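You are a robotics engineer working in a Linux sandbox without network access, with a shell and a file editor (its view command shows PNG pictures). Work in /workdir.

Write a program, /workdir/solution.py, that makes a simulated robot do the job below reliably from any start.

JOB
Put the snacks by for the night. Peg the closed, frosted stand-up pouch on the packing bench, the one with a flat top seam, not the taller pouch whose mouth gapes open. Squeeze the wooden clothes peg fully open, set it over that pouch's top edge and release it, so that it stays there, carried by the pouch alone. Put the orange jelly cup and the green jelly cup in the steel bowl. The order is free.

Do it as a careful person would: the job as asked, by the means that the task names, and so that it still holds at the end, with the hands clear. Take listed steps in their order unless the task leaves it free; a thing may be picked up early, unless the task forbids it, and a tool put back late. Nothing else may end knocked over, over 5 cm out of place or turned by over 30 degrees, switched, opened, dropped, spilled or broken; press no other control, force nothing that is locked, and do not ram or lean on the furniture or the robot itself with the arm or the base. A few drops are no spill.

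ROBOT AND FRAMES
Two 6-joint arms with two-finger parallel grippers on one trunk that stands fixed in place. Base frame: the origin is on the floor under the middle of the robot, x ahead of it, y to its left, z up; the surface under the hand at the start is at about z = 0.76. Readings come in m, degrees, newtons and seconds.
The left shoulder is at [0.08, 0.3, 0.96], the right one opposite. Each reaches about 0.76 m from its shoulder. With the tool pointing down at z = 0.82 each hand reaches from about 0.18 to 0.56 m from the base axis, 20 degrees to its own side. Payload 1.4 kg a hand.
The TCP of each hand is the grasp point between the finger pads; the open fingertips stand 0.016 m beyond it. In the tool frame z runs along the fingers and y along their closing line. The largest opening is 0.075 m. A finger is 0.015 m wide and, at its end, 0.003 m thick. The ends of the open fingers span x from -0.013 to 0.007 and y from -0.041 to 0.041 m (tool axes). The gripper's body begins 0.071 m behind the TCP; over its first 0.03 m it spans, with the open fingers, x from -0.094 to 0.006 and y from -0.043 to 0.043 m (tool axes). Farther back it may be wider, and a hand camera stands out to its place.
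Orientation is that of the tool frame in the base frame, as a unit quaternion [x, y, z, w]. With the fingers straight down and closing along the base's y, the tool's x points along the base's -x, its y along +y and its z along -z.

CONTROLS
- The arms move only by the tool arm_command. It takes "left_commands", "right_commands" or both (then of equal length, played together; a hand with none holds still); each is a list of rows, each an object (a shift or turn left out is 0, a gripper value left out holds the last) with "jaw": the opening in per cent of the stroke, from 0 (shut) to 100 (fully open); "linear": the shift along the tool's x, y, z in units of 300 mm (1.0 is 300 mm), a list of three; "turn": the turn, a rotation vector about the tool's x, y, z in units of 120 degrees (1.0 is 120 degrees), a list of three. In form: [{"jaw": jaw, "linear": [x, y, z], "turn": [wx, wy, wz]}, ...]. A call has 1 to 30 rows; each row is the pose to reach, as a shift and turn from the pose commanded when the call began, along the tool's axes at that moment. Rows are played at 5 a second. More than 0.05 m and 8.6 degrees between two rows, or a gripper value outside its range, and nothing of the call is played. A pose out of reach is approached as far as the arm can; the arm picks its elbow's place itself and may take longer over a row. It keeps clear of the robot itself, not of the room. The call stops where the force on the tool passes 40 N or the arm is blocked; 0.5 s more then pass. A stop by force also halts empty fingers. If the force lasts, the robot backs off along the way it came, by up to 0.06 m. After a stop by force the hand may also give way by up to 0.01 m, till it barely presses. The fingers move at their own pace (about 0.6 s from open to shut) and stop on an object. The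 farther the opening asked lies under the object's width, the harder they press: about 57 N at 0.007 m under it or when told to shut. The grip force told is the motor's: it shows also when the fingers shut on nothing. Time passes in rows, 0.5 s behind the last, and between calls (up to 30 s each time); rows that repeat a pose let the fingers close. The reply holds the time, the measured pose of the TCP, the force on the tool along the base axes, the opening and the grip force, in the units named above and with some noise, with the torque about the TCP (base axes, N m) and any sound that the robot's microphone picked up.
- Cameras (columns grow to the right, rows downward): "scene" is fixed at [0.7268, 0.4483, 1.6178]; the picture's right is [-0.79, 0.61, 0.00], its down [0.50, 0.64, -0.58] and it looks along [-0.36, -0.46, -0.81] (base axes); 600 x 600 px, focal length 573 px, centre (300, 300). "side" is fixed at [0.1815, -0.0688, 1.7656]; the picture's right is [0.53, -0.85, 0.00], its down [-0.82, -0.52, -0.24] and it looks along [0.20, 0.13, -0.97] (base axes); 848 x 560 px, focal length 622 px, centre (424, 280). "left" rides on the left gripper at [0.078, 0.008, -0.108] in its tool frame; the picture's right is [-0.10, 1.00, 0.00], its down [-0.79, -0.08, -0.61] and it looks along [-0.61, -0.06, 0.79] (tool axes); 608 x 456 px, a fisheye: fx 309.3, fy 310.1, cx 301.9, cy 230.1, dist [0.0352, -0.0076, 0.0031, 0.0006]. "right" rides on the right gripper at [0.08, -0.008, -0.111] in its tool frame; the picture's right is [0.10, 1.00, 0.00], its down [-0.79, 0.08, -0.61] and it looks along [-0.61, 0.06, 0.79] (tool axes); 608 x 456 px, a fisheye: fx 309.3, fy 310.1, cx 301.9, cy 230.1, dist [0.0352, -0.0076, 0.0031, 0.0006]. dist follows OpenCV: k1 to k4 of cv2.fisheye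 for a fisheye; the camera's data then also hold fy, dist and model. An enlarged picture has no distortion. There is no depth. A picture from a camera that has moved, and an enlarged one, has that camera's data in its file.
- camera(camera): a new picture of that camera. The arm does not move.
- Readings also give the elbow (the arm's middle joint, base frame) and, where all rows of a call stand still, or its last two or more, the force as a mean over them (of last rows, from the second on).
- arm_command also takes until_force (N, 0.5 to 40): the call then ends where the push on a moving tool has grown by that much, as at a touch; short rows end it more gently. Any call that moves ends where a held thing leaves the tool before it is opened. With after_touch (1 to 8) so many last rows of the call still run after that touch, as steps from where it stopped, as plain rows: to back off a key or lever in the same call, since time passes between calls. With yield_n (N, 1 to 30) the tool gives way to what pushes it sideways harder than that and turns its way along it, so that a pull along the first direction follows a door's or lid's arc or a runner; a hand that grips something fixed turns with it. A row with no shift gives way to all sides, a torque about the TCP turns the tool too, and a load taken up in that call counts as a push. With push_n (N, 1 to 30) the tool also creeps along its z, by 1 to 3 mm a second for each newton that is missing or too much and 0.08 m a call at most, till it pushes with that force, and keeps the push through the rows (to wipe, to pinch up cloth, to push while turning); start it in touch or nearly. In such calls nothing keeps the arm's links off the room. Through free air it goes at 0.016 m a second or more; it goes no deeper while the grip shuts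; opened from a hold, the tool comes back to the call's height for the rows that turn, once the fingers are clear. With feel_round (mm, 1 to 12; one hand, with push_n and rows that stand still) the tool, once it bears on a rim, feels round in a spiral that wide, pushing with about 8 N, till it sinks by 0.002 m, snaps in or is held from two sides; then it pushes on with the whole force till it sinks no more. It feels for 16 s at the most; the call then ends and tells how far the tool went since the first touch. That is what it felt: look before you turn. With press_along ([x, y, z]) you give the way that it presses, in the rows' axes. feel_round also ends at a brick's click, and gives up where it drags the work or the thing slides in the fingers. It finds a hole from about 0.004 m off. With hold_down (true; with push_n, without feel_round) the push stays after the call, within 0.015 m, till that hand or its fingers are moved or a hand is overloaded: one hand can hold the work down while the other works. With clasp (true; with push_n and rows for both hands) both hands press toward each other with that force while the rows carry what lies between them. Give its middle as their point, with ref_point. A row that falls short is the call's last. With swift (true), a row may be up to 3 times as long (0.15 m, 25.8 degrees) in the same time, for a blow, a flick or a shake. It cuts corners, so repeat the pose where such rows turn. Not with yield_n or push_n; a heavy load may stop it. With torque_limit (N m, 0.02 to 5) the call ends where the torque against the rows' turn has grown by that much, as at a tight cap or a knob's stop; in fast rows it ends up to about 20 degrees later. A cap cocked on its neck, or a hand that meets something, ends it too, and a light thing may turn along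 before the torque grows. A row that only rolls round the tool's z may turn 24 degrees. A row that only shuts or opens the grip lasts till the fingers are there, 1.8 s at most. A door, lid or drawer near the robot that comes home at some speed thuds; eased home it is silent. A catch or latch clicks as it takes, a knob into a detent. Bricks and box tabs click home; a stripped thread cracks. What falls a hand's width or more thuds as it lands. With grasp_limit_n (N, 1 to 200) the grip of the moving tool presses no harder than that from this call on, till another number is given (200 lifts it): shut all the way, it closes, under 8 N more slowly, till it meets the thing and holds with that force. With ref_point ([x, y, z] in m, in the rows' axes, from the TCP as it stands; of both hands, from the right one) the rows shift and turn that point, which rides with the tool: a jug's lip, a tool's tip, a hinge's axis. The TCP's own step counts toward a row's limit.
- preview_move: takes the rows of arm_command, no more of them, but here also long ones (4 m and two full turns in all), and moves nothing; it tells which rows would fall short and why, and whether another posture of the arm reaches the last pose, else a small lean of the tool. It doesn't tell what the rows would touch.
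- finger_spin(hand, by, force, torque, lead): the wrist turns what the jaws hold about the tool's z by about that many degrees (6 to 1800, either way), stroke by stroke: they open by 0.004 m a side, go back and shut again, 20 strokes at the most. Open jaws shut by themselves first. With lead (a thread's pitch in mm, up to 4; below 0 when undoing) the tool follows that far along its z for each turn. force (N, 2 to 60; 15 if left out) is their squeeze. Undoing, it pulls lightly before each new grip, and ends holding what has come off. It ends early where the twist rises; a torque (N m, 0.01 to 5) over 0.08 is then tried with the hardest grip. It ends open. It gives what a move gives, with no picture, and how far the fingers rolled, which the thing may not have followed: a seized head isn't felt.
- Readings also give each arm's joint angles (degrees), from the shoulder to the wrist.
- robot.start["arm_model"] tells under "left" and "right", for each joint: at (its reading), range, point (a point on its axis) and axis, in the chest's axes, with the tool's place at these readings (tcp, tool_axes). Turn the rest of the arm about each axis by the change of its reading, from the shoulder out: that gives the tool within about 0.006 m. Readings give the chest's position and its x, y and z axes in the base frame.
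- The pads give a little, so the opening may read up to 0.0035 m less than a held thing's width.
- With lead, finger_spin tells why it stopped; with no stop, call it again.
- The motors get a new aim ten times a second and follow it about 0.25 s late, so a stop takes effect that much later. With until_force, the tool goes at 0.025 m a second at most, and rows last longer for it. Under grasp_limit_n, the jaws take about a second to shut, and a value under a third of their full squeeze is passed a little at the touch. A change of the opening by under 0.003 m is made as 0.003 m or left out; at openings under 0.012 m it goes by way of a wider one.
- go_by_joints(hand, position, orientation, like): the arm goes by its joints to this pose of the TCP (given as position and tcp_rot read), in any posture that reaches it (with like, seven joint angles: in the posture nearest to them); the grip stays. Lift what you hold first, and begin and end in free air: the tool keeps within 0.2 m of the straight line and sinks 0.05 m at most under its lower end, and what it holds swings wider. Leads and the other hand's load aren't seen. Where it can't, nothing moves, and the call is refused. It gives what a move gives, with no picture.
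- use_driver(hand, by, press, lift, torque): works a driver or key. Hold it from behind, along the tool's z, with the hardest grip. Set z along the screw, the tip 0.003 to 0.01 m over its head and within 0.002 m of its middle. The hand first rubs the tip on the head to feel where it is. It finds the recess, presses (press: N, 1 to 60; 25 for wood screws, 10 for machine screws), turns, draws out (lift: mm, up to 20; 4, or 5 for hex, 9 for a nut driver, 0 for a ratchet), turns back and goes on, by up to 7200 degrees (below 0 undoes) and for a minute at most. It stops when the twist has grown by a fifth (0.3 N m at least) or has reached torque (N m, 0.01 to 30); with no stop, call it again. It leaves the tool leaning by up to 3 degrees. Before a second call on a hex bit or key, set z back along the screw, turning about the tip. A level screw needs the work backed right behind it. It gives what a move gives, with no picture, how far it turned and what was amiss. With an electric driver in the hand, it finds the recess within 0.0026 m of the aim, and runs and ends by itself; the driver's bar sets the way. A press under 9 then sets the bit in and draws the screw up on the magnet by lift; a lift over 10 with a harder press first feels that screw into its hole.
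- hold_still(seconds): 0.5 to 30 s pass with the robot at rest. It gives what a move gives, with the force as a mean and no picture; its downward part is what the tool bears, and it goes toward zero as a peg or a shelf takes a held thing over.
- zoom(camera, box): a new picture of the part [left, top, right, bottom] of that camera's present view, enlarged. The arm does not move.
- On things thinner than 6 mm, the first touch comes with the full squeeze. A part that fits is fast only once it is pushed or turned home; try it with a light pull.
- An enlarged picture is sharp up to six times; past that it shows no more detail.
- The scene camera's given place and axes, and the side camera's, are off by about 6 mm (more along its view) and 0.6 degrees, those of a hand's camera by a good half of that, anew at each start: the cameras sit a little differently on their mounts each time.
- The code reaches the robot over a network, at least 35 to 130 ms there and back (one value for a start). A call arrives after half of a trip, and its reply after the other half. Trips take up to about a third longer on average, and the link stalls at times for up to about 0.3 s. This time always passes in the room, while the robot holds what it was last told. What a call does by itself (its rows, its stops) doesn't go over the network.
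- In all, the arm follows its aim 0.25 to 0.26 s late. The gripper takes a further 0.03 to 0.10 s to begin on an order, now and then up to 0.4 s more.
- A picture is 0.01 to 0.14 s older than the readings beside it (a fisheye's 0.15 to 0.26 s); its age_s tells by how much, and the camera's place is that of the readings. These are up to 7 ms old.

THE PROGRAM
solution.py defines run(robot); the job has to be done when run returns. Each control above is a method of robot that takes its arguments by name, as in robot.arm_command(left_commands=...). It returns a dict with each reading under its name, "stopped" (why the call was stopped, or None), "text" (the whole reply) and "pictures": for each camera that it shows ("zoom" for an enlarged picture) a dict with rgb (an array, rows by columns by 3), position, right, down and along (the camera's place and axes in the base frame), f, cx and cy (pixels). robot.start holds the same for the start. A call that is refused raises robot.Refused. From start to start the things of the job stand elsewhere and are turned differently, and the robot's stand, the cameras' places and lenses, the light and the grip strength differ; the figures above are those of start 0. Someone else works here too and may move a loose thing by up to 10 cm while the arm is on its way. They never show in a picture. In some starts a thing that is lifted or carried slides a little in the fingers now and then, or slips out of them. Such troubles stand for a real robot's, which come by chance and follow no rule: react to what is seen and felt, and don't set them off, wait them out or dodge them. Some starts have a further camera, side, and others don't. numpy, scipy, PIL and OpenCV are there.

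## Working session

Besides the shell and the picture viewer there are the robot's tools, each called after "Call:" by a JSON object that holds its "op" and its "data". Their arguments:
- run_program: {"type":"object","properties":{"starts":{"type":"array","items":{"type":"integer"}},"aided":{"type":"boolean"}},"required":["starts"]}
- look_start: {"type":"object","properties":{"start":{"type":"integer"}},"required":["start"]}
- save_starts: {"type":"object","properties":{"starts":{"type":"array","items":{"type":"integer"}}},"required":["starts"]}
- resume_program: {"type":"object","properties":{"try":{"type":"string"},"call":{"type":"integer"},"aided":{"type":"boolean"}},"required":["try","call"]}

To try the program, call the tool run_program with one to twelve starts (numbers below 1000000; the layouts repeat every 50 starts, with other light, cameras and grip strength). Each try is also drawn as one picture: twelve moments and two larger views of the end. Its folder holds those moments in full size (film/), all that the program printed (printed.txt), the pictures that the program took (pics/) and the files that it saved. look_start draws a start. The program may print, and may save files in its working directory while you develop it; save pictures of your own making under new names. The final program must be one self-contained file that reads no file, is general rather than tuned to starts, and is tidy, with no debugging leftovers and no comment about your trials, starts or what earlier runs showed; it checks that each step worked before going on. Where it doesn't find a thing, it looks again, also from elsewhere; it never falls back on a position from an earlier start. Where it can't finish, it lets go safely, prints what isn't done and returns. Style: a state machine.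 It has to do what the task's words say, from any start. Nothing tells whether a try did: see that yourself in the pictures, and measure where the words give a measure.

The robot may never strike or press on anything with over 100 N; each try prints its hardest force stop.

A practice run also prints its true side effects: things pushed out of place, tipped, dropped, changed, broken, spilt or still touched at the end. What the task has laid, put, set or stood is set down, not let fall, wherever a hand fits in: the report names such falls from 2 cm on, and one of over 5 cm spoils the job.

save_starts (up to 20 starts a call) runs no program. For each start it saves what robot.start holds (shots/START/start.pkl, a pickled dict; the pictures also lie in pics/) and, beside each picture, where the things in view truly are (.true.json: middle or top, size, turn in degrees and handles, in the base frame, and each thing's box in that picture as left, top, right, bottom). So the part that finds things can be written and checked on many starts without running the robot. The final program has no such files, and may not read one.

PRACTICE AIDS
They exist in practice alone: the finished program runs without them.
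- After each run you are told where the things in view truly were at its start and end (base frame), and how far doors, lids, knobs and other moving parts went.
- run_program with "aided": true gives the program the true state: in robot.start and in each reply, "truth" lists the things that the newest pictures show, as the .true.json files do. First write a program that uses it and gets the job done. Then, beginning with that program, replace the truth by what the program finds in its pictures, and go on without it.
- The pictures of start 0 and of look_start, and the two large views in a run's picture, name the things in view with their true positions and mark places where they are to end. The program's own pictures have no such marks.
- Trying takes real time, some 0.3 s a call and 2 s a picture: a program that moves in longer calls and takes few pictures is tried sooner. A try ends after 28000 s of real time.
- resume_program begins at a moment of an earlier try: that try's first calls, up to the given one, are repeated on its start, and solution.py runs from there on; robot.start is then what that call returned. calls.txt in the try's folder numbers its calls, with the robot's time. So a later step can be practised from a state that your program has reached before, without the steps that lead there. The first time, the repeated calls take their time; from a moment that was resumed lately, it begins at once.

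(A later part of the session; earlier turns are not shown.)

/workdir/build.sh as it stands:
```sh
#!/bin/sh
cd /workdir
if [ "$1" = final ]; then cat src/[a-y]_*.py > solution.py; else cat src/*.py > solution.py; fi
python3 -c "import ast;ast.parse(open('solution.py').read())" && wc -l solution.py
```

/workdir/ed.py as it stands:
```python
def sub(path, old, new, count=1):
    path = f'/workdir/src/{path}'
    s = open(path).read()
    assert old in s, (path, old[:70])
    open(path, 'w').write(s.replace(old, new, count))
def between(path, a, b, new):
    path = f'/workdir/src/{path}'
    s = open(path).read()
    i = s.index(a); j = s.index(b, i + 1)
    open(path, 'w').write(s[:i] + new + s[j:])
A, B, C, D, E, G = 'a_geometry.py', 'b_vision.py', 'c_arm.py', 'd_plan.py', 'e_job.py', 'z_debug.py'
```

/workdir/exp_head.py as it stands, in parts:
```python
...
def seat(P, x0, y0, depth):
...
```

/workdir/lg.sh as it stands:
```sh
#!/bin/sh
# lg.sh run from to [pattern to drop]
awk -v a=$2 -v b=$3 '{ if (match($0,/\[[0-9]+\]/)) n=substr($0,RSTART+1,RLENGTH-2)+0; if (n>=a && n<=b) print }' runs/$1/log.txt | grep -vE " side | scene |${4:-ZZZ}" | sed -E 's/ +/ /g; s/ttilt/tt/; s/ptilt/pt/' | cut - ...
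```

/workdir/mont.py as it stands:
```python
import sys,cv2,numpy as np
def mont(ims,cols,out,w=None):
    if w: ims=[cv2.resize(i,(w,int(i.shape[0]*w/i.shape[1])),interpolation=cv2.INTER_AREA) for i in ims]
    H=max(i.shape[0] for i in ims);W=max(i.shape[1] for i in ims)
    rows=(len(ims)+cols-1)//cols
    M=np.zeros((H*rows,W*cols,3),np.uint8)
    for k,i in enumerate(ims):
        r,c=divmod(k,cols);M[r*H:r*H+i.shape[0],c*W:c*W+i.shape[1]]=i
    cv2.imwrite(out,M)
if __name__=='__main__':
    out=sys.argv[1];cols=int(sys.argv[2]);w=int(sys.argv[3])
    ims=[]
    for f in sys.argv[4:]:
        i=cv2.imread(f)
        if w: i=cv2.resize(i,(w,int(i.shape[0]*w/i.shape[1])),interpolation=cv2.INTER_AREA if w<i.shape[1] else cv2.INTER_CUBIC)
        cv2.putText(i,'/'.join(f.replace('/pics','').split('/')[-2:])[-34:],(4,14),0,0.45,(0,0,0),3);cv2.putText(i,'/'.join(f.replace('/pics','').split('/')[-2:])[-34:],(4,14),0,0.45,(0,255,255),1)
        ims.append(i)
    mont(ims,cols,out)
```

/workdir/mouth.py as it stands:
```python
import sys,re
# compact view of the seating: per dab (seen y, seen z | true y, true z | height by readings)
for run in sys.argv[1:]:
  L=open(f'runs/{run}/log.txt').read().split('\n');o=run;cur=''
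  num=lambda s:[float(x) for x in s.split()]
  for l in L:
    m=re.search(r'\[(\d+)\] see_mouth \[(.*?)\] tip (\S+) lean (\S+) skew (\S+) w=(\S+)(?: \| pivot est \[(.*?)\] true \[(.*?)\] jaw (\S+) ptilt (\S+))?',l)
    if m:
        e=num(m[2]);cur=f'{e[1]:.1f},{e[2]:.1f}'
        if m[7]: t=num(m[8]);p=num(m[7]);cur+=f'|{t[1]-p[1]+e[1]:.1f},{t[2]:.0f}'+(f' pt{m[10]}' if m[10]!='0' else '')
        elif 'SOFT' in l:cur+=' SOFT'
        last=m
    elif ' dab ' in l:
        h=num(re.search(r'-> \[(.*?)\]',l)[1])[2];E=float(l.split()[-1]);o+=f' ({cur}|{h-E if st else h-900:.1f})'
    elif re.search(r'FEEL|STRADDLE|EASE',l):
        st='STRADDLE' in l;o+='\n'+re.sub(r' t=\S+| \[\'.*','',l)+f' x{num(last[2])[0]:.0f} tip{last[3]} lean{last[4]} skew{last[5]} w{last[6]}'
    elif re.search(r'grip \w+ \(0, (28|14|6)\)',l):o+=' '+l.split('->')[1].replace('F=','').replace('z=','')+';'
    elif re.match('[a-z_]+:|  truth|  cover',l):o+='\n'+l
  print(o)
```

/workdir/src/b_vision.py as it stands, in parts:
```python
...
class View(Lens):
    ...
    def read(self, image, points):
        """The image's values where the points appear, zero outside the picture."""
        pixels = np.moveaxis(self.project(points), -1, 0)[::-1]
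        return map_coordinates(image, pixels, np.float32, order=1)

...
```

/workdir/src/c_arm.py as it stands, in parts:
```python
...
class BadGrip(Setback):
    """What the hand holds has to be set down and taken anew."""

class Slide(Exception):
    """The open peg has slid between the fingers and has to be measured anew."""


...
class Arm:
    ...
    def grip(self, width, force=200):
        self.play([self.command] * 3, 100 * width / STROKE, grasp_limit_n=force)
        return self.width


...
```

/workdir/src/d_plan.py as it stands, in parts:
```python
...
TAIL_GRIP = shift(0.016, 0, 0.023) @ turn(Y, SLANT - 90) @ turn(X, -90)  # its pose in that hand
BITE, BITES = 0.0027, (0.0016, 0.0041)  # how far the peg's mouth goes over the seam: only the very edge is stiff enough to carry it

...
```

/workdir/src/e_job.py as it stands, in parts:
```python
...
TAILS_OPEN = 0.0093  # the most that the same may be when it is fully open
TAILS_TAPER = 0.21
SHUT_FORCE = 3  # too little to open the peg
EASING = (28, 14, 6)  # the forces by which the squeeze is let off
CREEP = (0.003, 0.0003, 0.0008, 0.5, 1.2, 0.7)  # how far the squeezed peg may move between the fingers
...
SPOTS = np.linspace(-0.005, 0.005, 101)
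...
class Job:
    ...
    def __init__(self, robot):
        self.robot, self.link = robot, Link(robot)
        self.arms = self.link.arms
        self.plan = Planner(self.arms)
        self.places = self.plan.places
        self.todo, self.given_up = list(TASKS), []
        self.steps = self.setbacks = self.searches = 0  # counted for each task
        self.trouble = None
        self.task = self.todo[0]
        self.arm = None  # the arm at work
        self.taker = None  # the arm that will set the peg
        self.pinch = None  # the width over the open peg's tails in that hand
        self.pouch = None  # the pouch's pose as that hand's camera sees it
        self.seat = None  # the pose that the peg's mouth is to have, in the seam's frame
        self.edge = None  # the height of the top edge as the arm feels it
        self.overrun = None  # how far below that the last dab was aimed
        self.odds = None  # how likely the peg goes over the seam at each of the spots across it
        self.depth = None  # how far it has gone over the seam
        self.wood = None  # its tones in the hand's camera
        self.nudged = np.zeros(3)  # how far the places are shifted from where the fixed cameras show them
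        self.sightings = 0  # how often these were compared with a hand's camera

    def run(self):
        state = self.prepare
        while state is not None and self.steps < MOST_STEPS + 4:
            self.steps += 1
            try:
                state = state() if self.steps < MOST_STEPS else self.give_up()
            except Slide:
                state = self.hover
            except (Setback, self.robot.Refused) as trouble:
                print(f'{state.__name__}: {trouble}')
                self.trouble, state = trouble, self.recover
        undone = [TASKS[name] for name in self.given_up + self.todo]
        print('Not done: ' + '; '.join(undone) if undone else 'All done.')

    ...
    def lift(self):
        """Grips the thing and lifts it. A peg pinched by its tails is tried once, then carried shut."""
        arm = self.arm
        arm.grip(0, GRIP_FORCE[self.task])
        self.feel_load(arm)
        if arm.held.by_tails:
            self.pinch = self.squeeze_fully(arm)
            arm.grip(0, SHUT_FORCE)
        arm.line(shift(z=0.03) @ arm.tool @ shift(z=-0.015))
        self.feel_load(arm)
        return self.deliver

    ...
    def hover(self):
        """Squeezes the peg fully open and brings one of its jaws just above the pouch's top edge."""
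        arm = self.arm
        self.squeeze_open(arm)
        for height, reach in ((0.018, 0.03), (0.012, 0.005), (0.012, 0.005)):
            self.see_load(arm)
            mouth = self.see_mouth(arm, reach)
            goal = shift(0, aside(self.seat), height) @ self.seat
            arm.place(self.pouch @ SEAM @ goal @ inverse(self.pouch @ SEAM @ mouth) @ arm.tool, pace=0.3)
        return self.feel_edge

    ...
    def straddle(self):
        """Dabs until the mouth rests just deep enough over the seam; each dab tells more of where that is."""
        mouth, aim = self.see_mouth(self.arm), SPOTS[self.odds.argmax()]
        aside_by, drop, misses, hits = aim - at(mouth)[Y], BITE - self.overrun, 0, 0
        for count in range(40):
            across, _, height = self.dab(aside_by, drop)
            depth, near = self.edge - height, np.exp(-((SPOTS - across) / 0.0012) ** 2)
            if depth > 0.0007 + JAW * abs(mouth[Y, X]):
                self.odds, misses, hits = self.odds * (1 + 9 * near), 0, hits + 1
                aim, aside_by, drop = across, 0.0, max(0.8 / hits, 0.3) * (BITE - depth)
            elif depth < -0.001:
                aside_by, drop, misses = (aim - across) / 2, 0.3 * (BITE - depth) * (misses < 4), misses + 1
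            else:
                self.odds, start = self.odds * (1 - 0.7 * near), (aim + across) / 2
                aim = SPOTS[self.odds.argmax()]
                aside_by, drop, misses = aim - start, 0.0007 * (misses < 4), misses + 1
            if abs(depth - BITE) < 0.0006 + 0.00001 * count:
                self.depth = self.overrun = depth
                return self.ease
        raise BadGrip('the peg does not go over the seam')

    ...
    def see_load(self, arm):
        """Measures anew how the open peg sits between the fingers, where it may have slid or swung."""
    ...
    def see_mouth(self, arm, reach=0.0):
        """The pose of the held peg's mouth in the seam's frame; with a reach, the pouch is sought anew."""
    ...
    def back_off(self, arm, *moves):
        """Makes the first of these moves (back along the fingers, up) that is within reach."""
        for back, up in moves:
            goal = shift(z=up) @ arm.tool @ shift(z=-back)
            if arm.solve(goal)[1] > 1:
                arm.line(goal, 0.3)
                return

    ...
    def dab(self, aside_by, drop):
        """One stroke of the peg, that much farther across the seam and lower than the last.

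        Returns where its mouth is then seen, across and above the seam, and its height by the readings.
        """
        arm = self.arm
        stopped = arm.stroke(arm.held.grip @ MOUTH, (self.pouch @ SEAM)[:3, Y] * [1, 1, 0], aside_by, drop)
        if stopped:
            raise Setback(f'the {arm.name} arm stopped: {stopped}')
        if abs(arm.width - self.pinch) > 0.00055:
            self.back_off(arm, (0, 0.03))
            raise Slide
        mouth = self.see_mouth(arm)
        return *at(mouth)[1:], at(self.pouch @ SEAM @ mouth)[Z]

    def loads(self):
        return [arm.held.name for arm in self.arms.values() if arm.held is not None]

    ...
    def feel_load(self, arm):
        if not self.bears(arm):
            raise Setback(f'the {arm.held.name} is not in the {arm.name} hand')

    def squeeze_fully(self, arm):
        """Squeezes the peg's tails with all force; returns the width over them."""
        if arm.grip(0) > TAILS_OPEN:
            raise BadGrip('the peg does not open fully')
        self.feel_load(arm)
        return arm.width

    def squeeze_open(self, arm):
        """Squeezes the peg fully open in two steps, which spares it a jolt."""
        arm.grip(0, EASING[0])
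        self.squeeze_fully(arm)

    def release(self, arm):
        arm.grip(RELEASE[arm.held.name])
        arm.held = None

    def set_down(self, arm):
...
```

```bash
cd /workdir && cat > p1.py <<'EOF'
from ed import *
sub(C, '''class Slide(Exception):
    """The open peg has slid between the fingers and has to be measured anew."""''', '''class Askew(Exception):
    """The open peg has slid between the fingers, or the pouch has turned: they have to be lined up anew."""''')
sub(E, "except Slide:", "except Askew:")
sub(E, """        if abs(arm.width - self.pinch) > 0.00055:
            self.back_off(arm, (0, 0.03))
            raise Slide
        mouth = self.see_mouth(arm)
""", """        mouth = self.see_mouth(arm)
        if abs(arm.width - self.pinch) > 0.00055 or abs(mouth[Y, Y] - self.seat[Y, Y]) > 0.09:
            self.back_off(arm, (0, 0.03))
            raise Askew
""")
sub(E, "SHUT_FORCE = 3  # too little to open the peg\nEASING = (28, 14, 6)  #", "SHUT_FORCE, OPEN_FORCE = 3, 28  # too little to open the peg, and enough to keep it open\nEASING = (14, 6)  #")
between(E, "    def squeeze_fully(self, arm):", "    def release(self, arm):", '''    def squeeze_open(self, arm):
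        """Squeezes the peg's tails with all force, then just enough to keep it fully open."""
        arm.grip(0, OPEN_FORCE)
        if arm.grip(0) > TAILS_OPEN:
            raise BadGrip('the peg does not open fully')
        arm.grip(0, OPEN_FORCE)
        self.feel_load(arm)

''')
sub(E, "            self.pinch = self.squeeze_fully(arm)\n", "            self.squeeze_open(arm)\n            self.pinch = arm.width\n")
sub(E, "        self.depth = None  # how far it has gone over the seam\n", "        self.bite, self.depth = BITE, None  # how far it is to go over the seam, and has gone\n")
between(E, "        mouth, aim = self.see_mouth(self.arm), SPOTS[self.odds.argmax()]\n", "        raise BadGrip('the peg does not go over", open('src/e_job.py').read().split("        mouth, aim = self.see_mouth(self.arm), SPOTS[self.odds.argmax()]\n")[1].split("        raise BadGrip('the peg does not go over")[0].replace('BITE', 'self.bite').join(["        mouth, aim = self.see_mouth(self.arm), SPOTS[self.odds.argmax()]\n", ""]))
sub(E, """                self.squeeze_open(arm)
                self.see_load(arm)
""", """                self.bite = (self.bite + BITES[0] + 0.0006) / 2
                self.squeeze_open(arm)
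                self.see_load(arm)
""")
sub(D, "BITE, BITES = 0.0027, (0.0016, 0.0041)", "BITE, BITES = 0.0028, (0.0015, 0.0042)")
EOF
python3 p1.py && ./build.sh && sed -n '/def straddle/,/def let_go/p' src/e_job.py
```

```text
1771 solution.py
    def straddle(self):
        """Dabs until the mouth rests just deep enough over the seam; each dab tells more of where that is."""
        mouth, aim = self.see_mouth(self.arm), SPOTS[self.odds.argmax()]
        aside_by, drop, misses, hits = aim - at(mouth)[Y], self.bite - self.overrun, 0, 0
        for count in range(40):
            across, _, height = self.dab(aside_by, drop)
            depth, near = self.edge - height, np.exp(-((SPOTS - across) / 0.0012) ** 2)
            if depth > 0.0007 + JAW * abs(mouth[Y, X]):
                self.odds, misses, hits = self.odds * (1 + 9 * near), 0, hits + 1
                aim, aside_by, drop = across, 0.0, max(0.8 / hits, 0.3) * (self.bite - depth)
            elif depth < -0.001:
                aside_by, drop, misses = (aim - across) / 2, 0.3 * (self.bite - depth) * (misses < 4), misses + 1
            else:
                self.odds, start = self.odds * (1 - 0.7 * near), (aim + across) / 2
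                aim = SPOTS[self.odds.argmax()]
                aside_by, drop, misses = aim - start, 0.0007 * (misses < 4), misses + 1
            if abs(depth - self.bite) < 0.0006 + 0.00001 * count:
                self.depth = self.overrun = depth
                return self.ease
        raise BadGrip('the peg does not go over the seam')

    def ease(self):
        """Lets off the squeeze until the peg's spring bears on the seam; if the arm sags meanwhile, sets it anew."""
        arm = self.arm
        empty, mouth = (2 * TAILS_SHUT + arm.width) / 3, arm.held.grip @ MOUTH
        edge = at(arm.tool @ mouth)[Z] + self.depth
        for force in EASING:
            arm.grip(0, force)
            if not BITES[0] < edge - at(arm.tool @ mouth)[Z] < BITES[1]:
                self.bite = (self.bite + BITES[0] + 0.0006) / 2
                self.squeeze_open(arm)
                self.see_load(arm)
                return self.straddle
            if arm.width > empty:
                self.squeeze_open(arm)
                raise BadGrip("the seam is not between the peg's jaws")
            if arm.squeeze > force + 10:
                raise BadGrip('the grip does not ease')
        return self.let_go

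    def let_go(self):
```

Call:
{"op": "run_program", "data": {"starts": [114,65,66], "aided": true}}

```text
start 114: the program ran to its end; ended at 702 s after 329 calls; force stops 0; side effects: none; picture: runs/094_start114/film.png
truly, at the start (base frame, m): clothes peg jaw middle [0.397, -0.072, 0.769], turned to -0.0 degrees (shut 0.0, open 12.0); clothes peg middle [0.394, -0.076, 0.763], turned 53.0 degrees; green wafer roll pouch middle [0.611, 0.064, 0.84], turned 107.0 degrees; jelly cup middle [0.508, 0.112, 0.771], turned -174.0 degrees; steel mixing bowl middle [0.722, -0.194, 0.805], turned 145.0 degrees; jelly cup middle [0.481, -0.185, 0.771], turned -108.0 degrees; sealer timer dial middle [0.611, -0.415, 0.791], turned to 0.0 degrees (shut 0.0, open 240.0); memo pad middle [0.629, 0.28, 0.764], turned -110.0 degrees; clear wrapper middle [0.671, 0.311, 0.76], its own corners [[0.638, 0.349, 0.76], [0.63, 0.28, 0.76], [0.705, 0.272, 0.76], [0.712, 0.341, 0.76]], 100% lying open; sealer arm middle [0.763, -0.42, 0.902], turned to -0.0 degrees (shut 0.0, open 20.0); heat sealer middle [0.78, -0.42, 0.809], turned -90.0 degrees; tea carton flap middle [0.777, 0.162, 0.768], turned to 52.0 degrees (shut 0.0, open 88.0)
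truly, at the end (base frame, m): clothes peg jaw middle [0.589, 0.107, 0.948], turned to 4.5 degrees (shut 0.0, open 12.0); clothes peg middle [0.595, 0.107, 0.953], turned 85.0 degrees; green wafer roll pouch middle [0.609, 0.065, 0.84], turned 106.0 degrees; jelly cup middle [0.508, 0.112, 0.771], turned -174.0 degrees; steel mixing bowl middle [0.722, -0.194, 0.805], turned 145.0 degrees; jelly cup middle [0.481, -0.185, 0.771], turned -108.0 degrees; sealer timer dial middle [0.611, -0.415, 0.791], turned to 0.0 degrees (shut 0.0, open 240.0); memo pad middle [0.629, 0.28, 0.764], turned -110.0 degrees; clear wrapper middle [0.671, 0.311, 0.76], its own corners [[0.638, 0.349, 0.76], [0.63, 0.28, 0.76], [0.705, 0.272, 0.76], [0.712, 0.341, 0.76]], 100% lying open; sealer arm middle [0.763, -0.42, 0.902], turned to -0.0 degrees (shut 0.0, open 20.0)
truly, parts that move: clothes peg jaw turns from 0 (shut) to 12 (open) degrees: -0 at the start, -0 to 12 on the way, 4.5 at the end; sealer timer dial turns from 0 (shut) to 240 (open) degrees: 0 at the start, 0 to 0 on the way, 0 at the end; sealer arm turns from 0 (shut) to 20 (open) degrees: -0 at the start, -0 to -0 on the way, -0 at the end; tea carton flap turns from 0 (shut) to 88 (open) degrees: 52 at the start, 52 to 52 on the way, 52 at the end
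hover: the left arm cannot reach
feel_edge: the pouch's top edge is not to be felt
All done.

start 65: the program ran to its end; ended at 262 s after 139 calls; force stops 0; side effects: none; picture: runs/094_start65/film.png
truly, at the start (base frame, m): clothes peg jaw middle [0.395, -0.043, 0.769], turned to -0.0 degrees (shut 0.0, open 12.0); clothes peg middle [0.4, -0.044, 0.763], turned 172.0 degrees; green wafer roll pouch middle [0.597, 0.082, 0.84], turned 99.0 degrees; jelly cup middle [0.346, 0.289, 0.771], turned 157.0 degrees; steel mixing bowl middle [0.67, -0.193, 0.805], turned 73.0 degrees; jelly cup middle [0.266, -0.139, 0.771], turned 14.0 degrees; memo pad middle [0.529, 0.28, 0.764], turned -110.0 degrees; sealer timer dial middle [0.511, -0.415, 0.791], turned to 0.0 degrees (shut 0.0, open 240.0); clear wrapper middle [0.571, 0.311, 0.76], its own corners [[0.538, 0.349, 0.76], [0.53, 0.28, 0.76], [0.605, 0.272, 0.76], [0.612, 0.341, 0.76]], 100% lying open; sealer arm middle [0.663, -0.42, 0.902], turned to -0.0 degrees (shut 0.0, open 20.0); heat sealer middle [0.68, -0.42, 0.809], turned -90.0 degrees; tea carton flap middle [0.677, 0.162, 0.768], turned to 52.0 degrees (shut 0.0, open 88.0); foil tea packet middle [0.745, 0.167, 0.77], turned 94.0 degrees; tea carton middle [0.743, 0.167, 0.772], turned 94.0 degrees; spiral biscuit middle [0.802, 0.413, 0.791], turned 128.0 degrees; spiral biscuit middle [0.807, 0.387, 0.777], turned 137.0 degrees
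truly, at the end (base frame, m): clothes peg jaw middle [0.579, 0.125, 0.947], turned to 4.6 degrees (shut 0.0, open 12.0); clothes peg middle [0.586, 0.124, 0.952], turned 82.0 degrees; green wafer roll pouch middle [0.596, 0.083, 0.84], turned 101.0 degrees; jelly cup middle [0.346, 0.289, 0.771], turned 157.0 degrees; steel mixing bowl middle [0.67, -0.193, 0.805], turned 73.0 degrees; jelly cup middle [0.266, -0.139, 0.771], turned 14.0 degrees; sealer timer dial middle [0.511, -0.415, 0.791], turned to 0.0 degrees (shut 0.0, open 240.0); memo pad middle [0.529, 0.28, 0.764], turned -110.0 degrees; sealer arm middle [0.663, -0.42, 0.902], turned to -0.0 degrees (shut 0.0, open 20.0); clear wrapper middle [0.571, 0.311, 0.76], its own corners [[0.538, 0.349, 0.76], [0.53, 0.28, 0.76], [0.605, 0.272, 0.76], [0.612, 0.341, 0.76]], 100% lying open; heat sealer middle [0.68, -0.42, 0.809], turned -90.0 degrees
truly, parts that move: clothes peg jaw turns from 0 (shut) to 12 (open) degrees: -0 at the start, -0 to 12 on the way, 4.6 at the end; sealer timer dial turns from 0 (shut) to 240 (open) degrees: 0 at the start, 0 to 0 on the way, 0 at the end; sealer arm turns from 0 (shut) to 20 (open) degrees: -0 at the start, -0 to -0 on the way, -0 at the end; tea carton flap turns from 0 (shut) to 88 (open) degrees: 52 at the start, 52 to 52 on the way, 52 at the end
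All done.

start 66: the program ran to its end; ended at 431 s after 225 calls; force stops 0; side effects: none; picture: runs/094_start66/film.png
truly, at the start (base frame, m): clothes peg jaw middle [0.43, 0.088, 0.769], turned to -0.0 degrees (shut 0.0, open 12.0); clothes peg middle [0.425, 0.087, 0.763], turned 9.0 degrees; green wafer roll pouch middle [0.549, 0.181, 0.84], turned -66.0 degrees; jelly cup middle [0.364, 0.317, 0.771], turned -86.0 degrees; steel mixing bowl middle [0.658, -0.167, 0.805], turned -7.0 degrees; jelly cup middle [0.362, -0.155, 0.771], turned -140.0 degrees; sealer timer dial middle [0.511, -0.365, 0.791], turned to 0.0 degrees (shut 0.0, open 240.0); memo pad middle [0.529, 0.33, 0.764], turned -110.0 degrees; clear wrapper middle [0.571, 0.361, 0.76], its own corners [[0.538, 0.399, 0.76], [0.53, 0.33, 0.76], [0.605, 0.322, 0.76], [0.612, 0.391, 0.76]], 100% lying open; sealer arm middle [0.663, -0.37, 0.902], turned to -0.0 degrees (shut 0.0, open 20.0); heat sealer middle [0.68, -0.37, 0.809], turned -90.0 degrees; tea carton flap middle [0.677, 0.212, 0.768], turned to 52.0 degrees (shut 0.0, open 88.0); foil tea packet middle [0.745, 0.217, 0.77], turned 94.0 degrees; tea carton middle [0.743, 0.217, 0.772], turned 94.0 degrees; spiral biscuit middle [0.807, 0.437, 0.777], turned 137.0 degrees; spiral biscuit middle [0.802, 0.463, 0.791], turned 128.0 degrees
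truly, at the end (base frame, m): clothes peg jaw middle [0.524, 0.221, 0.949], turned to 4.0 degrees (shut 0.0, open 12.0); clothes peg middle [0.53, 0.225, 0.953], turned 123.0 degrees; green wafer roll pouch middle [0.552, 0.181, 0.84], turned -60.0 degrees; jelly cup middle [0.364, 0.317, 0.771], turned -86.0 degrees; steel mixing bowl middle [0.658, -0.167, 0.805], turned -7.0 degrees; jelly cup middle [0.362, -0.155, 0.771], turned -140.0 degrees; sealer timer dial middle [0.511, -0.365, 0.791], turned to 0.0 degrees (shut 0.0, open 240.0); memo pad middle [0.529, 0.33, 0.764], turned -110.0 degrees; sealer arm middle [0.663, -0.37, 0.902], turned to -0.0 degrees (shut 0.0, open 20.0); clear wrapper middle [0.571, 0.361, 0.76], its own corners [[0.538, 0.399, 0.76], [0.53, 0.33, 0.76], [0.605, 0.322, 0.76], [0.612, 0.391, 0.76]], 100% lying open; heat sealer middle [0.68, -0.37, 0.809], turned -90.0 degrees; tea carton flap middle [0.677, 0.212, 0.768], turned to 52.0 degrees (shut 0.0, open 88.0)
truly, parts that move: clothes peg jaw turns from 0 (shut) to 12 (open) degrees: -0 at the start, -0 to 12 on the way, 4 at the end; sealer timer dial turns from 0 (shut) to 240 (open) degrees: 0 at the start, 0 to 0 on the way, 0 at the end; sealer arm turns from 0 (shut) to 20 (open) degrees: -0 at the start, -0 to -0 on the way, -0 at the end; tea carton flap turns from 0 (shut) to 88 (open) degrees: 52 at the start, 52 to 52 on the way, 52 at the end
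no side
hover: the pouch is not where it was
hover: the pouch is not where it was
hover: the pouch is not where it was
hover: the pouch is not where it was
hover: the pouch is not where it was
All done.
```

```bash
cd /workdir; python3 mouth.py 094_start114 094_start65 094_start66 | cut -c1-900; ./lg.sh 094_start66 70 105 "fork|grip" 180 | head -60
```

```text
094_start114  0.0081 28.9 753.4;  0.0081 28.6 753.6;  0.0075 26.1 960.5;  0.0075 28.0 958.9;
hover: the left arm cannot reach  0.0073 26.5 964.7;  0.0074 28.9 963.3;
[104] FEEL_EDGE x46 tip-2.8 lean-3.8 skew-1.6 w0.0074 (6.4,10.6|8.1,8|35.5) (7.1,6.3|7.2,6|33.6) (7.1,4.1|7.4,4|30.9) (6.6,4.0|6.4,4|30.8) (7.2,2.3|7.7,3|30.4) (7.2,0.3|7.0,1|28.1) (6.0,0.3|5.9,0|27.2) (6.1,0.1|5.9,0|27.0) (6.1,-1.0|6.3,0 pt1|26.5) (6.6,-1.0|6.6,0|26.1) (6.6,-3.4|6.5,0 pt1|25.6) (6.8,-2.2|6.4,0|26.6) (7.2,-2.0|5.7,-2 pt2|25.9)
[131] STRADDLE x32 tip-4.8 lean-3.8 skew0.3 w0.0072 (0.9,-6.4|0.2,-7|-5.1) (-1.1,-2.1|-0.8,-3|-2.0) (-0.6,-2.0|0.1,-3|-1.9) (-1.4,-2.2|0.2,-6|-3.9) (-1.6,-0.5|-1.1,-1|0.2) (-0.7,-0.7|0.1,-6|-4.6) (-0.6,-1.5|-1.1,-5|-2.9)
[146] EASE x38 tip-5.3 lean-4.4 skew0.8 w0.007  0.0072 17.1 922.9;  0.007 26.7 923.1;  0.0069 28.0 921.4;
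[151] STRADDLE x38 tip-5.3 lean-4.4 skew0.8 w0.007 (-0.7,-3.5|-1.6,-5|-3.4) (-1.0,0.5|-1.6,-2|0.1) (-0.1,-1.3|-0.7,-3|-1.7)  0.0037 25.8 954.5;  0.0036 28.9 954.8;
[173] FEEL_EDGE x44 tip-2.3 lean-5.0 skew-1.2 w0.0036 (6.7,8.7|6.8,7|35.4) (6.1,7.7|6.9,6|34.4) (6.3,7.6|6.5,6|34.8) (6.4,5.0|6.7,4|32.4) (6.8,1.9|6.8,0|28.7) (6.4,0.2|6.8,-1|27.6) (6.5,-0.2|5.5,-1|27.6) (6.6,-1.7|6.0,-2|26.7) (5.0,-5.0|6.4,-5|23.6) (7.3,-4.2|7.8,-5|23.5) (7.3,-6.5|8.1,-8|20.6) (7.0,-8.9|6.8,-10|19.1) (6.8,-8.3|6.9,-11|17.6) (6.1,-8.2|5.9,-9|19.0) (7.3,-10.4|7.3,-14|13.9)
feel_edge: the pouch's top edge is not to be felt  0.0079 28.4 752.3;  0.0079 28.2 752.3;  0.008 26.2 958.3;  0.0079 29.3 958.4;
[265] FEEL_EDGE x45 tip-3.6 lean-0.4 skew-0.4 w0.0079 (8.2,3.6|9.1,4|32.0) (8.0,1.5|8.4,2|29.6) (6.9,0.9|7.6,0|28.4) (6.9,1.2|7.5,1|28.7) (6.7,0.3|6.6,0|27.5) (7.2,-1.0|7.4,0|26.8) (6.5,-1.0|6.9,0|26.7) (6.6,-1.0|6.5,0|26.6) (6.8,-2.2|6.7,0|26.2)
[284] STRADDLE x42 tip-1.9 lean1.8 skew0.5 w0.008 (2.3,-0.0|2.2,0|-0.4) (-0.1,-6.8|-0.5,-7|-7.2) (-0.2,-2.4|0.1,-3|-3.1)
[291] EASE x45 tip-2.2 lean2.3 skew-0.1 w0.008  0.0083 17.7 923.0;  0.008 25.8 923.0;  0.008 29.4 923.0;
[296] STRADDLE x45 tip-2.2 lean2.3 skew-0.1 w0.008 (-0.8,1.0|-1.1,-1|-0.1) (-0.8,-0.7|0.1,-3|-2.2)
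[301] EASE x49 tip-2.1 lean7.0 skew-0.3 w0.008  0.0083 17.2 924.6;  0.0097 6.4 921.7;  0.008 26.0 921.4;  0.008 28.1 920.8;
[307] STRADDLE x49 tip-2.1 lean7.0 skew-0.3 w0.008 (-0.5,-0.3|-0.2,-3|-1.6) (-0.8,0.9|-1.2,-1|0.4) (0.3,-2.1|0.2,-5|-3.2) (-0.5,0.9|-1.0,-1|-0.2) (0.3,-4.5|-0.7,-6|-5.1) (-0.3,-1.4|-0.9,-4|-2.6)
[320] EASE x50 tip-2.1 lean8.0 skew-1.6 w0.008  0.0083 17.2 924.5;  0.0099 6.6 924.9;
  truth [([0.592, 0.106, 0.952], 4.5, None, [0.589, 0.107, 0.948]), (None, None, 97, [0.595, 0.107, 0.953]), (None, None, 0, [0.609, 0.065, 0.84])]
  cover 1.00
094_start65  0.0075 29.8 768.6;  0.0075 29.9 768.6;  0.0078 23.6 956.8;  0.0075 30.4 957.7;
[92] FEEL_EDGE x45 tip-2.5 lean-1.3 skew0.1 w0.0075 (9.9,1.4|10.6,1|25.4) (8.6,-0.0|8.6,0|23.7) (7.5,0.9|7.5,0|23.7) (6.7,1.1|6.3,0|23.4) (7.5,0.4|7.6,0|23.8)
[103] STRADDLE x44 tip-2.0 lean0.9 skew-0.3 w0.0075 (0.6,-5.5|0.6,-7|-6.8) (-0.6,1.6|0.3,0|0.0) (0.1,-1.1|0.6,-4|-3.6) (-0.1,0.6|0.3,-1|-1.2) (-2.5,1.5|-2.3,0|0.0) (2.0,1.3|1.7,0|-0.8) (0.6,0.3|1.5,-2|-2.5)
[118] EASE x45 tip-1.6 lean2.0 skew-0.9 w0.0075  0.0083 14.8 919.4;  0.0078 25.5 919.5;  0.0075 30.1 919.3;
[123] STRADDLE x45 tip-1.6 lean2.0 skew-0.9 w0.0075 (0.6,-2.7|1.0,-6|-5.3) (-0.1,1.0|0.7,-1|-0.7) (-0.1,-0.9|0.6,-3|-2.9)
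[130] EASE x48 tip-1.4 lean4.5 skew-2.4 w0.0075  0.0083 15.7 920.1;  0.0096 7.6 920.4;
  truth [([0.583, 0.124, 0.952], 4.6, None, [0.579, 0.125, 0.947]), (None, None, 96, [0.586, 0.124, 0.952]), (None, None, 0, [0.596, 0.083, 0.84])]
  cover 1.00
094_start66  0.008 27.7 780.3;  0.008 28.3 780.4;  0.008 24.6 953.8;  0.008 28.2 953.8;
hover: the pouch is not where it was  0.008 26.1 955.5;  0.008 28.3 955.3;
hover: the pouch is not where it was  0.008 26.3 954.1;  0.0078 28.5 953.9;
hover: the pouch is not where it was  0.008 25.6 951.1;  0.008 28.1 951.0;
hover: the pouch is not where it was  0.008 28.1 781.1;  0.008 27.8 781.0;  0.0078 26.3 955.5;  0.0078 27.9 954.8;
hover: the pouch is not where it was  0.0078 26.1 958.6;  0.0078 27.7 957.1;
[182] FEEL_EDGE x-47 tip-0.3 lean1.3 skew-0.5 w0.0078 (7.9,7.4|7.8,8|15.6) (5.2,3.5|5.6,4|11.6) (5.2,1.6|5.6,2|9.5) (5.7,1.9|6.4,3|10.4) (5.4,0.8|5.9,2|8.9) (4.8,-0.1|4.8,0|7.6) (5.7,-0.8|5.8,0|7.3) (6.0,-0.8|6.7,0|7.1) (5.6,-1.1|6.7,0|7.0)
[201] STRADDLE x-43 tip-0.6 lean-1.2 skew-0.1 w0.0078 (-1.3,-5.0|-1.3,-4|-3.9) (-1.1,-4.3|-0.6,-5|-4.5) (0.1,-0.0|0.9,1|0.9) (0.0,-2.3|0.6,-2|-1.2) (-0.2,-2.4|-0.3,-2|-1.1) (-0.9,-2.2|-0.9,-2|-1.3) (-0.8,-3.7|-1.0,-3|-2.7)
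[216] EASE x-44 tip-2.3 lean-1.8 skew1.2 w0.0078  0.008 16.9 904.5;  0.0099 7.9 904.4;
  truth [([0.528, 0.223, 0.953], 4.0, None, [0.524, 0.221, 0.949]), (None, None, 90, [0.53, 0.225, 0.953]), (None, None, 0, [0.552, 0.181, 0.84])]
  cover 1.00
[70] t=115.1 HOVER ['peg'] left
 SOUND ['heard: thud']
 [74] #78 left peg q=0.90 at [509.7 267.5 987.8] err [ -1.3 -8.5 -18.2] yaw -100.5 tt 99 intool [15.7 -1.2 24.9] up [-57.3 -0.8 -0.2]
 [75] #79 left peg q=0.88 at [509.9 267.8 987.9] err [ -1.1 -8.2 -19.1] yaw -132.2 tt 99 intool [15.7 -0.9 24.7] up [-57.3 -0.2 -0.2]
 [75] #80 left pouch q=0.00 at [543.9 201.9 864.5] err [-5.1 20.9 0. ] yaw 2.2 tt 0 intool [ 88.8 -0.5 148.7] up [ 0. 0. 57.3]
 [75] #81 left pouch q=0.00 at [526.3 215.6 874.5] err [-22.7 34.6 10. ] yaw 4.2 tt 0 intool [ 89.6 -9.9 126.2] up [ 0. 0. 57.3]
 [75] #82 left pouch q=0.00 at [543.1 171.8 854.5] err [ -5.9 -9.2 -10. ] yaw 6.2 tt 0 intool [ 84.9 -14.9 176.8] up [ 0. 0. 57.3]
 [75] #83 left pouch q=0.00 at [518.6 234.3 884.5] err [-30.4 53.3 20. ] yaw 4.2 tt 0 intool [ 90.5 -8.4 103.7] up [ 0. 0. 57.3]
hover: the pouch is not where it was
[75] t=118.7 RECOVER ['peg'] left
[77] t=127.8 CHOOSE ['peg'] left
[81] t=127.8 APPROACH ['peg'] left
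[82] t=137.2 HOVER ['peg'] left
 SOUND ['heard: thud']
 [86] #97 left peg q=0.94 at [507.8 267.9 990.8] err [ 0.8 -7.1 -18.2] yaw -77.3 tt 99 intool [16.7 -1.5 24.3] up [-57.3 -2.3 0.6]
 [87] #98 left peg q=0.86 at [507.8 267.9 990.7] err [ 0.8 -7.1 -18.3] yaw -75.3 tt 99 intool [16.7 -1.5 24.3] up [-57.2 -2.5 0.7]
 [87] #99 left pouch q=0.25 at [522.5 205.3 858.9] err [-26.5 24.3 -5.6] yaw 4.7 tt 0 intool [102.1 -25.7 141.1] up [-3.8 -3.7 57.1]
 [87] #100 left pouch q=0.00 at [537.1 205.3 874.5] err [-11.9 24.3 10. ] yaw -6.0 tt 0 intool [ 84.7 -13.3 140.6] up [ 0. 0. 57.3]
 [87] #101 left pouch q=0.31 at [523.3 203.8 857.7] err [-25.7 22.8 -6.8] yaw 5.7 tt 0 intool [102.2 -25.9 143.2] up [-3.4 -3.1 57.1]
 [87] #102 left pouch q=0.00 at [533.9 206.6 884.5] err [-15.1 25.6 20. ] yaw -8.0 tt 0 intool [ 77.3 -15.1 133.2] up [ 0. 0. 57.3]
 [87] see_mouth [-66.7 15.7 39.6] tip 3.5 lean 6.1 skew 5.0 w=0.008 | pivot est [-70.6 13.6 39.3] true [-103.4 0.7 49. ] jaw 12.0 pt 0
 [88] line left left [ 2.8 2.3 2.9 -0.4 0.2 0.2] F=[-3.2, 0.0, -0.9] w=0.008
 [89] line left left [ 0.6 0. -0.3 0.1 0.1 -0.2] F=[0.1, 1.3, 1.4] w=0.008
 [90] #103 left peg q=0.94 at [514.5 243.2 969.1] err [ 0.5 -7.8 -15.9] yaw 60.8 tt 96 intool [16.5 -0.6 23.8] up [-57. 6. -1.7]
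 [91] #104 left peg q=0.75 at [514.5 243.3 969.1] err [ 0.5 -7.7 -14.9] yaw 62.0 tt 96 intool [16.5 -0.5 23.7] up [-56.9 6.2 -1.9]
 [91] #105 left pouch q=0.19 at [530.8 190.4 852.2] err [-18.2 9.4 -12.3] yaw 6.1 tt 0 intool [ 82.3 -16.3 134. ] up [-2.8 2.8 57.2]
 [91] #106 left pouch q=0.19 at [526. 198.3 859.6] err [-23. 17.3 -4.9] yaw 6.3 tt 0 intool [ 81.6 -15.4 122.2] up [-2.6 -1.2 57.2]
 [91] #107 left pouch q=0.19 at [536.1 203.7 854. ] err [-12.9 22.7 -10.5] yaw 3.9 tt 0 intool [ 84.6 -4. 126.9] up [-2.4 -4.1 57.1]
 [91] #108 left pouch q=0.00 at [518.7 215.2 876.8] err [-30.3 34.2 12.3] yaw 5.7 tt 0 intool [ 77.8 -11.4 97.6] up [-3.4 -3.1 57.1]
hover: the pouch is not where it was
[91] t=146.9 RECOVER ['peg'] left
 [92] line left left [-5.1 -0.8 -3.4 0.3 -0.6 0.3] F=[0.4, -1.0, -1.7] w=0.008
[94] t=158.2 CHOOSE ['peg'] left
[98] t=158.2 APPROACH ['peg'] left
[99] t=167.4 HOVER ['peg'] left
 SOUND ['heard: thud']
 [103] #122 left peg q=0.89 at [511.2 267.5 990.2] err [ -0.8 -7.5 -17.8] yaw 97.5 tt 98 intool [16. -0.7 24.2] up [-57.2 4. -0.2]
 [104] #123 left peg q=0.91 at [511.2 267.4 990.1] err [ -0.8 -7.6 -17.9] yaw 92.5 tt 98 intool [16. -0.8 24.3] up [-57.2 4.1 0.1]
 [104] #124 left pouch q=0.00 at [523.7 210.3 864.5] err [-25.3 29.3 0. ] yaw 8.0 tt 0 intool [ 97.2 -14.4 135.8] up [ 0. 0. 57.3]
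 [104] #125 left pouch q=0.00 at [527.3 213.5 874.5] err [-21.7 32.5 10. ] yaw 4.0 tt 0 intool [ 89.1 -9.8 129.8] up [ 0. 0. 57.3]
 [104] #126 left pouch q=0.00 at [538.2 177.5 854.5] err [-10.8 -3.5 -10. ] yaw 8.0 tt 0 intool [ 88.1 -16.1 171.9] up [ 0. 0. 57.3]
 [104] #127 left pouch q=0.00 at [521.1 228.7 884.5] err [-27.9 47.7 20. ] yaw 4.0 tt 0 intool [ 88.5 -8.5 110.6] up [ 0. 0. 57.3]
hover: the pouch is not where it was
[104] t=171.1 RECOVER ['peg'] left
```

```bash
cd /workdir && python3 mont.py v/m.png 4 380 runs/094_start66/fit080* runs/094_start66/fit099*jpg runs/094_start66/fit105*jpg runs/094_start66/fit124*jpg 2>/dev/null || python3 mont.py v/m.png 4 380 runs/094_start66/fit080*jpg runs/094_start66/fit099*jpg runs/094_start66/fit105*jpg runs/094_start66/fit124*jpg; ./lg.sh 094_start66 166 182 "fork|grip" 200 | head -30; grep -E "scene pouch|trim" runs/094_start66/log.txt | cut -c1-120 | awk 'NR%3==1' | head
```

```text
[168] t=281.1 APPROACH ['peg'] left
[169] t=289.9 HOVER ['peg'] left
 SOUND ['heard: thud']
 [173] #203 left peg q=0.93 at [510.4 263. 992. ] err [ 1.4 -7. -18. ] yaw 53.9 tt 99 intool [17.3 -0.6 25.4] up [-57.3 1.3 0.8]
 [174] #204 left peg q=0.80 at [510.3 263.1 992.1] err [ 1.3 -6.9 -17.9] yaw 49.5 tt 99 intool [17.3 -0.6 25.2] up [-57.3 1.6 1.1]
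 [174] #205 left pouch q=0.00 at [532.1 188.7 864.5] err [-16.9 7.7 0. ] yaw 0.0 tt 0 intool [ 88.9 -24.7 154. ] up [ 0. 0. 57.3]
 [174] #206 left pouch q=0.00 at [542.8 188.6 874.5] err [-6.2 7.6 10. ] yaw -8.0 tt 0 intool [ 77.4 -15.6 154. ] up [ 0. 0. 57.3]
 [174] #207 left pouch q=0.31 at [526.6 197.5 853.6] err [-22.4 16.5 -10.9] yaw 5.6 tt 0 intool [103.6 -24.6 150.6] up [-2.4 -2.9 57.2]
 [174] #208 left pouch q=0.00 at [530.9 217.2 884.5] err [-18.1 36.2 20. ] yaw -4.0 tt 0 intool [ 84.4 -9.8 122.7] up [ 0. 0. 57.3]
 [174] see_mouth [-69.6 16.2 46. ] tip 3.8 lean 0.9 skew -0.2 w=0.0078 | pivot est [-70.2 13.8 45.9] true [-97.5 1.1 50. ] jaw 12.0 pt 0
 [175] line left left [ 2.9 1.4 1.8 0.1 0.2 -0.1] F=[-0.7, 0.8, 1.7] w=0.0078
 [176] line left left [-1.3 -0.1 -1.1 0.1 -0.2 0.1] F=[-0.8, 0.8, 1.2] w=0.0078
 [177] #209 left peg q=0.91 at [515.6 236.3 962.3] err [ 0.6 -10.7 -16.7] yaw 94.6 tt 95 intool [16.2 -1.3 26. ] up [-56.9 5.5 -3.5]
 [178] #210 left peg q=0.89 at [515.6 236.2 962.3] err [ 0.6 -10.8 -16.7] yaw 93.8 tt 95 intool [16.1 -1.4 26.1] up [-57. 5.3 -3.4]
 [178] #211 left pouch q=1.00 at [545.5 183.8 847.1] err [ -3.5 2.8 -17.4] yaw 2.6 tt 0 intool [ 82.4 1.4 138. ] up [-4.6 -2.2 57.1]
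 [178] see_mouth [-70.2 -5.8 19.3] tip -1.1 lean -0.8 skew 3.6 w=0.0078 | pivot est [-69.7 -5.1 19.3] true [-73.9 -5.3 20. ] jaw 12.0 pt 0
 [179] line left left [-0.1 0. -0. -0.3 0.1 0.3] F=[0.0, 1.0, 0.5] w=0.0078
 [180] #212 left peg q=0.93 at [537. 220.1 951.9] err [ 3. -11.9 -16.1] yaw 105.8 tt 96 intool [16.5 -1.3 26.9] up [-57.2 2.8 -2.2]
 [181] #213 left peg q=0.92 at [537. 220. 951.8] err [ 3. -12. -16.2] yaw 104.8 tt 96 intool [16.5 -1.4 27. ] up [-57.2 2.7 -2. ]
 [181] #214 left pouch q=1.00 at [548.5 180.1 850. ] err [ -0.5 -0.9 -14.5] yaw 3.2 tt 0 intool [ 84.1 -11.9 113. ] up [-3.9 -2. 57.1]
 [181] see_mouth [-46.6 5.7 8.5] tip -0.3 lean 1.3 skew -0.5 w=0.0078 | pivot est [-47.4 5.8 8.5] true [-52.3 6.3 9. ] jaw 12.0 pt 0
 [182] line left left [-0.6 0.3 0. 0.2 -0.1 -0.3] F=[-4.4, -1.2, -1.3] w=0.0078
[182] t=305.2 FEEL_EDGE ['peg'] left
  [6] #3 scene pouch q=1.00 at [558.  171.8 861.6] err [ 9.  -9.2 -2.9] yaw 0.0 ttilt 0
  [41] #42 scene pouch q=1.00 at [550.6 192.3 862. ] err [ 1.6 11.3 -2.5] yaw 0.0 ttilt 0
  [79] #85 scene pouch q=1.00 at [550.8 190.1 861.9] err [ 1.8  9.1 -2.6] yaw -0.0 ttilt 0
  [128] #148 scene pouch q=1.00 at [550.8 190.1 861.8] err [ 1.8  9.1 -2.7] yaw 0.0 ttilt 0
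  [166] #191 scene pouch q=1.00 at [552.2 187.8 862.8] err [ 3.2  6.8 -1.7] yaw 0.0 ttilt 0
```

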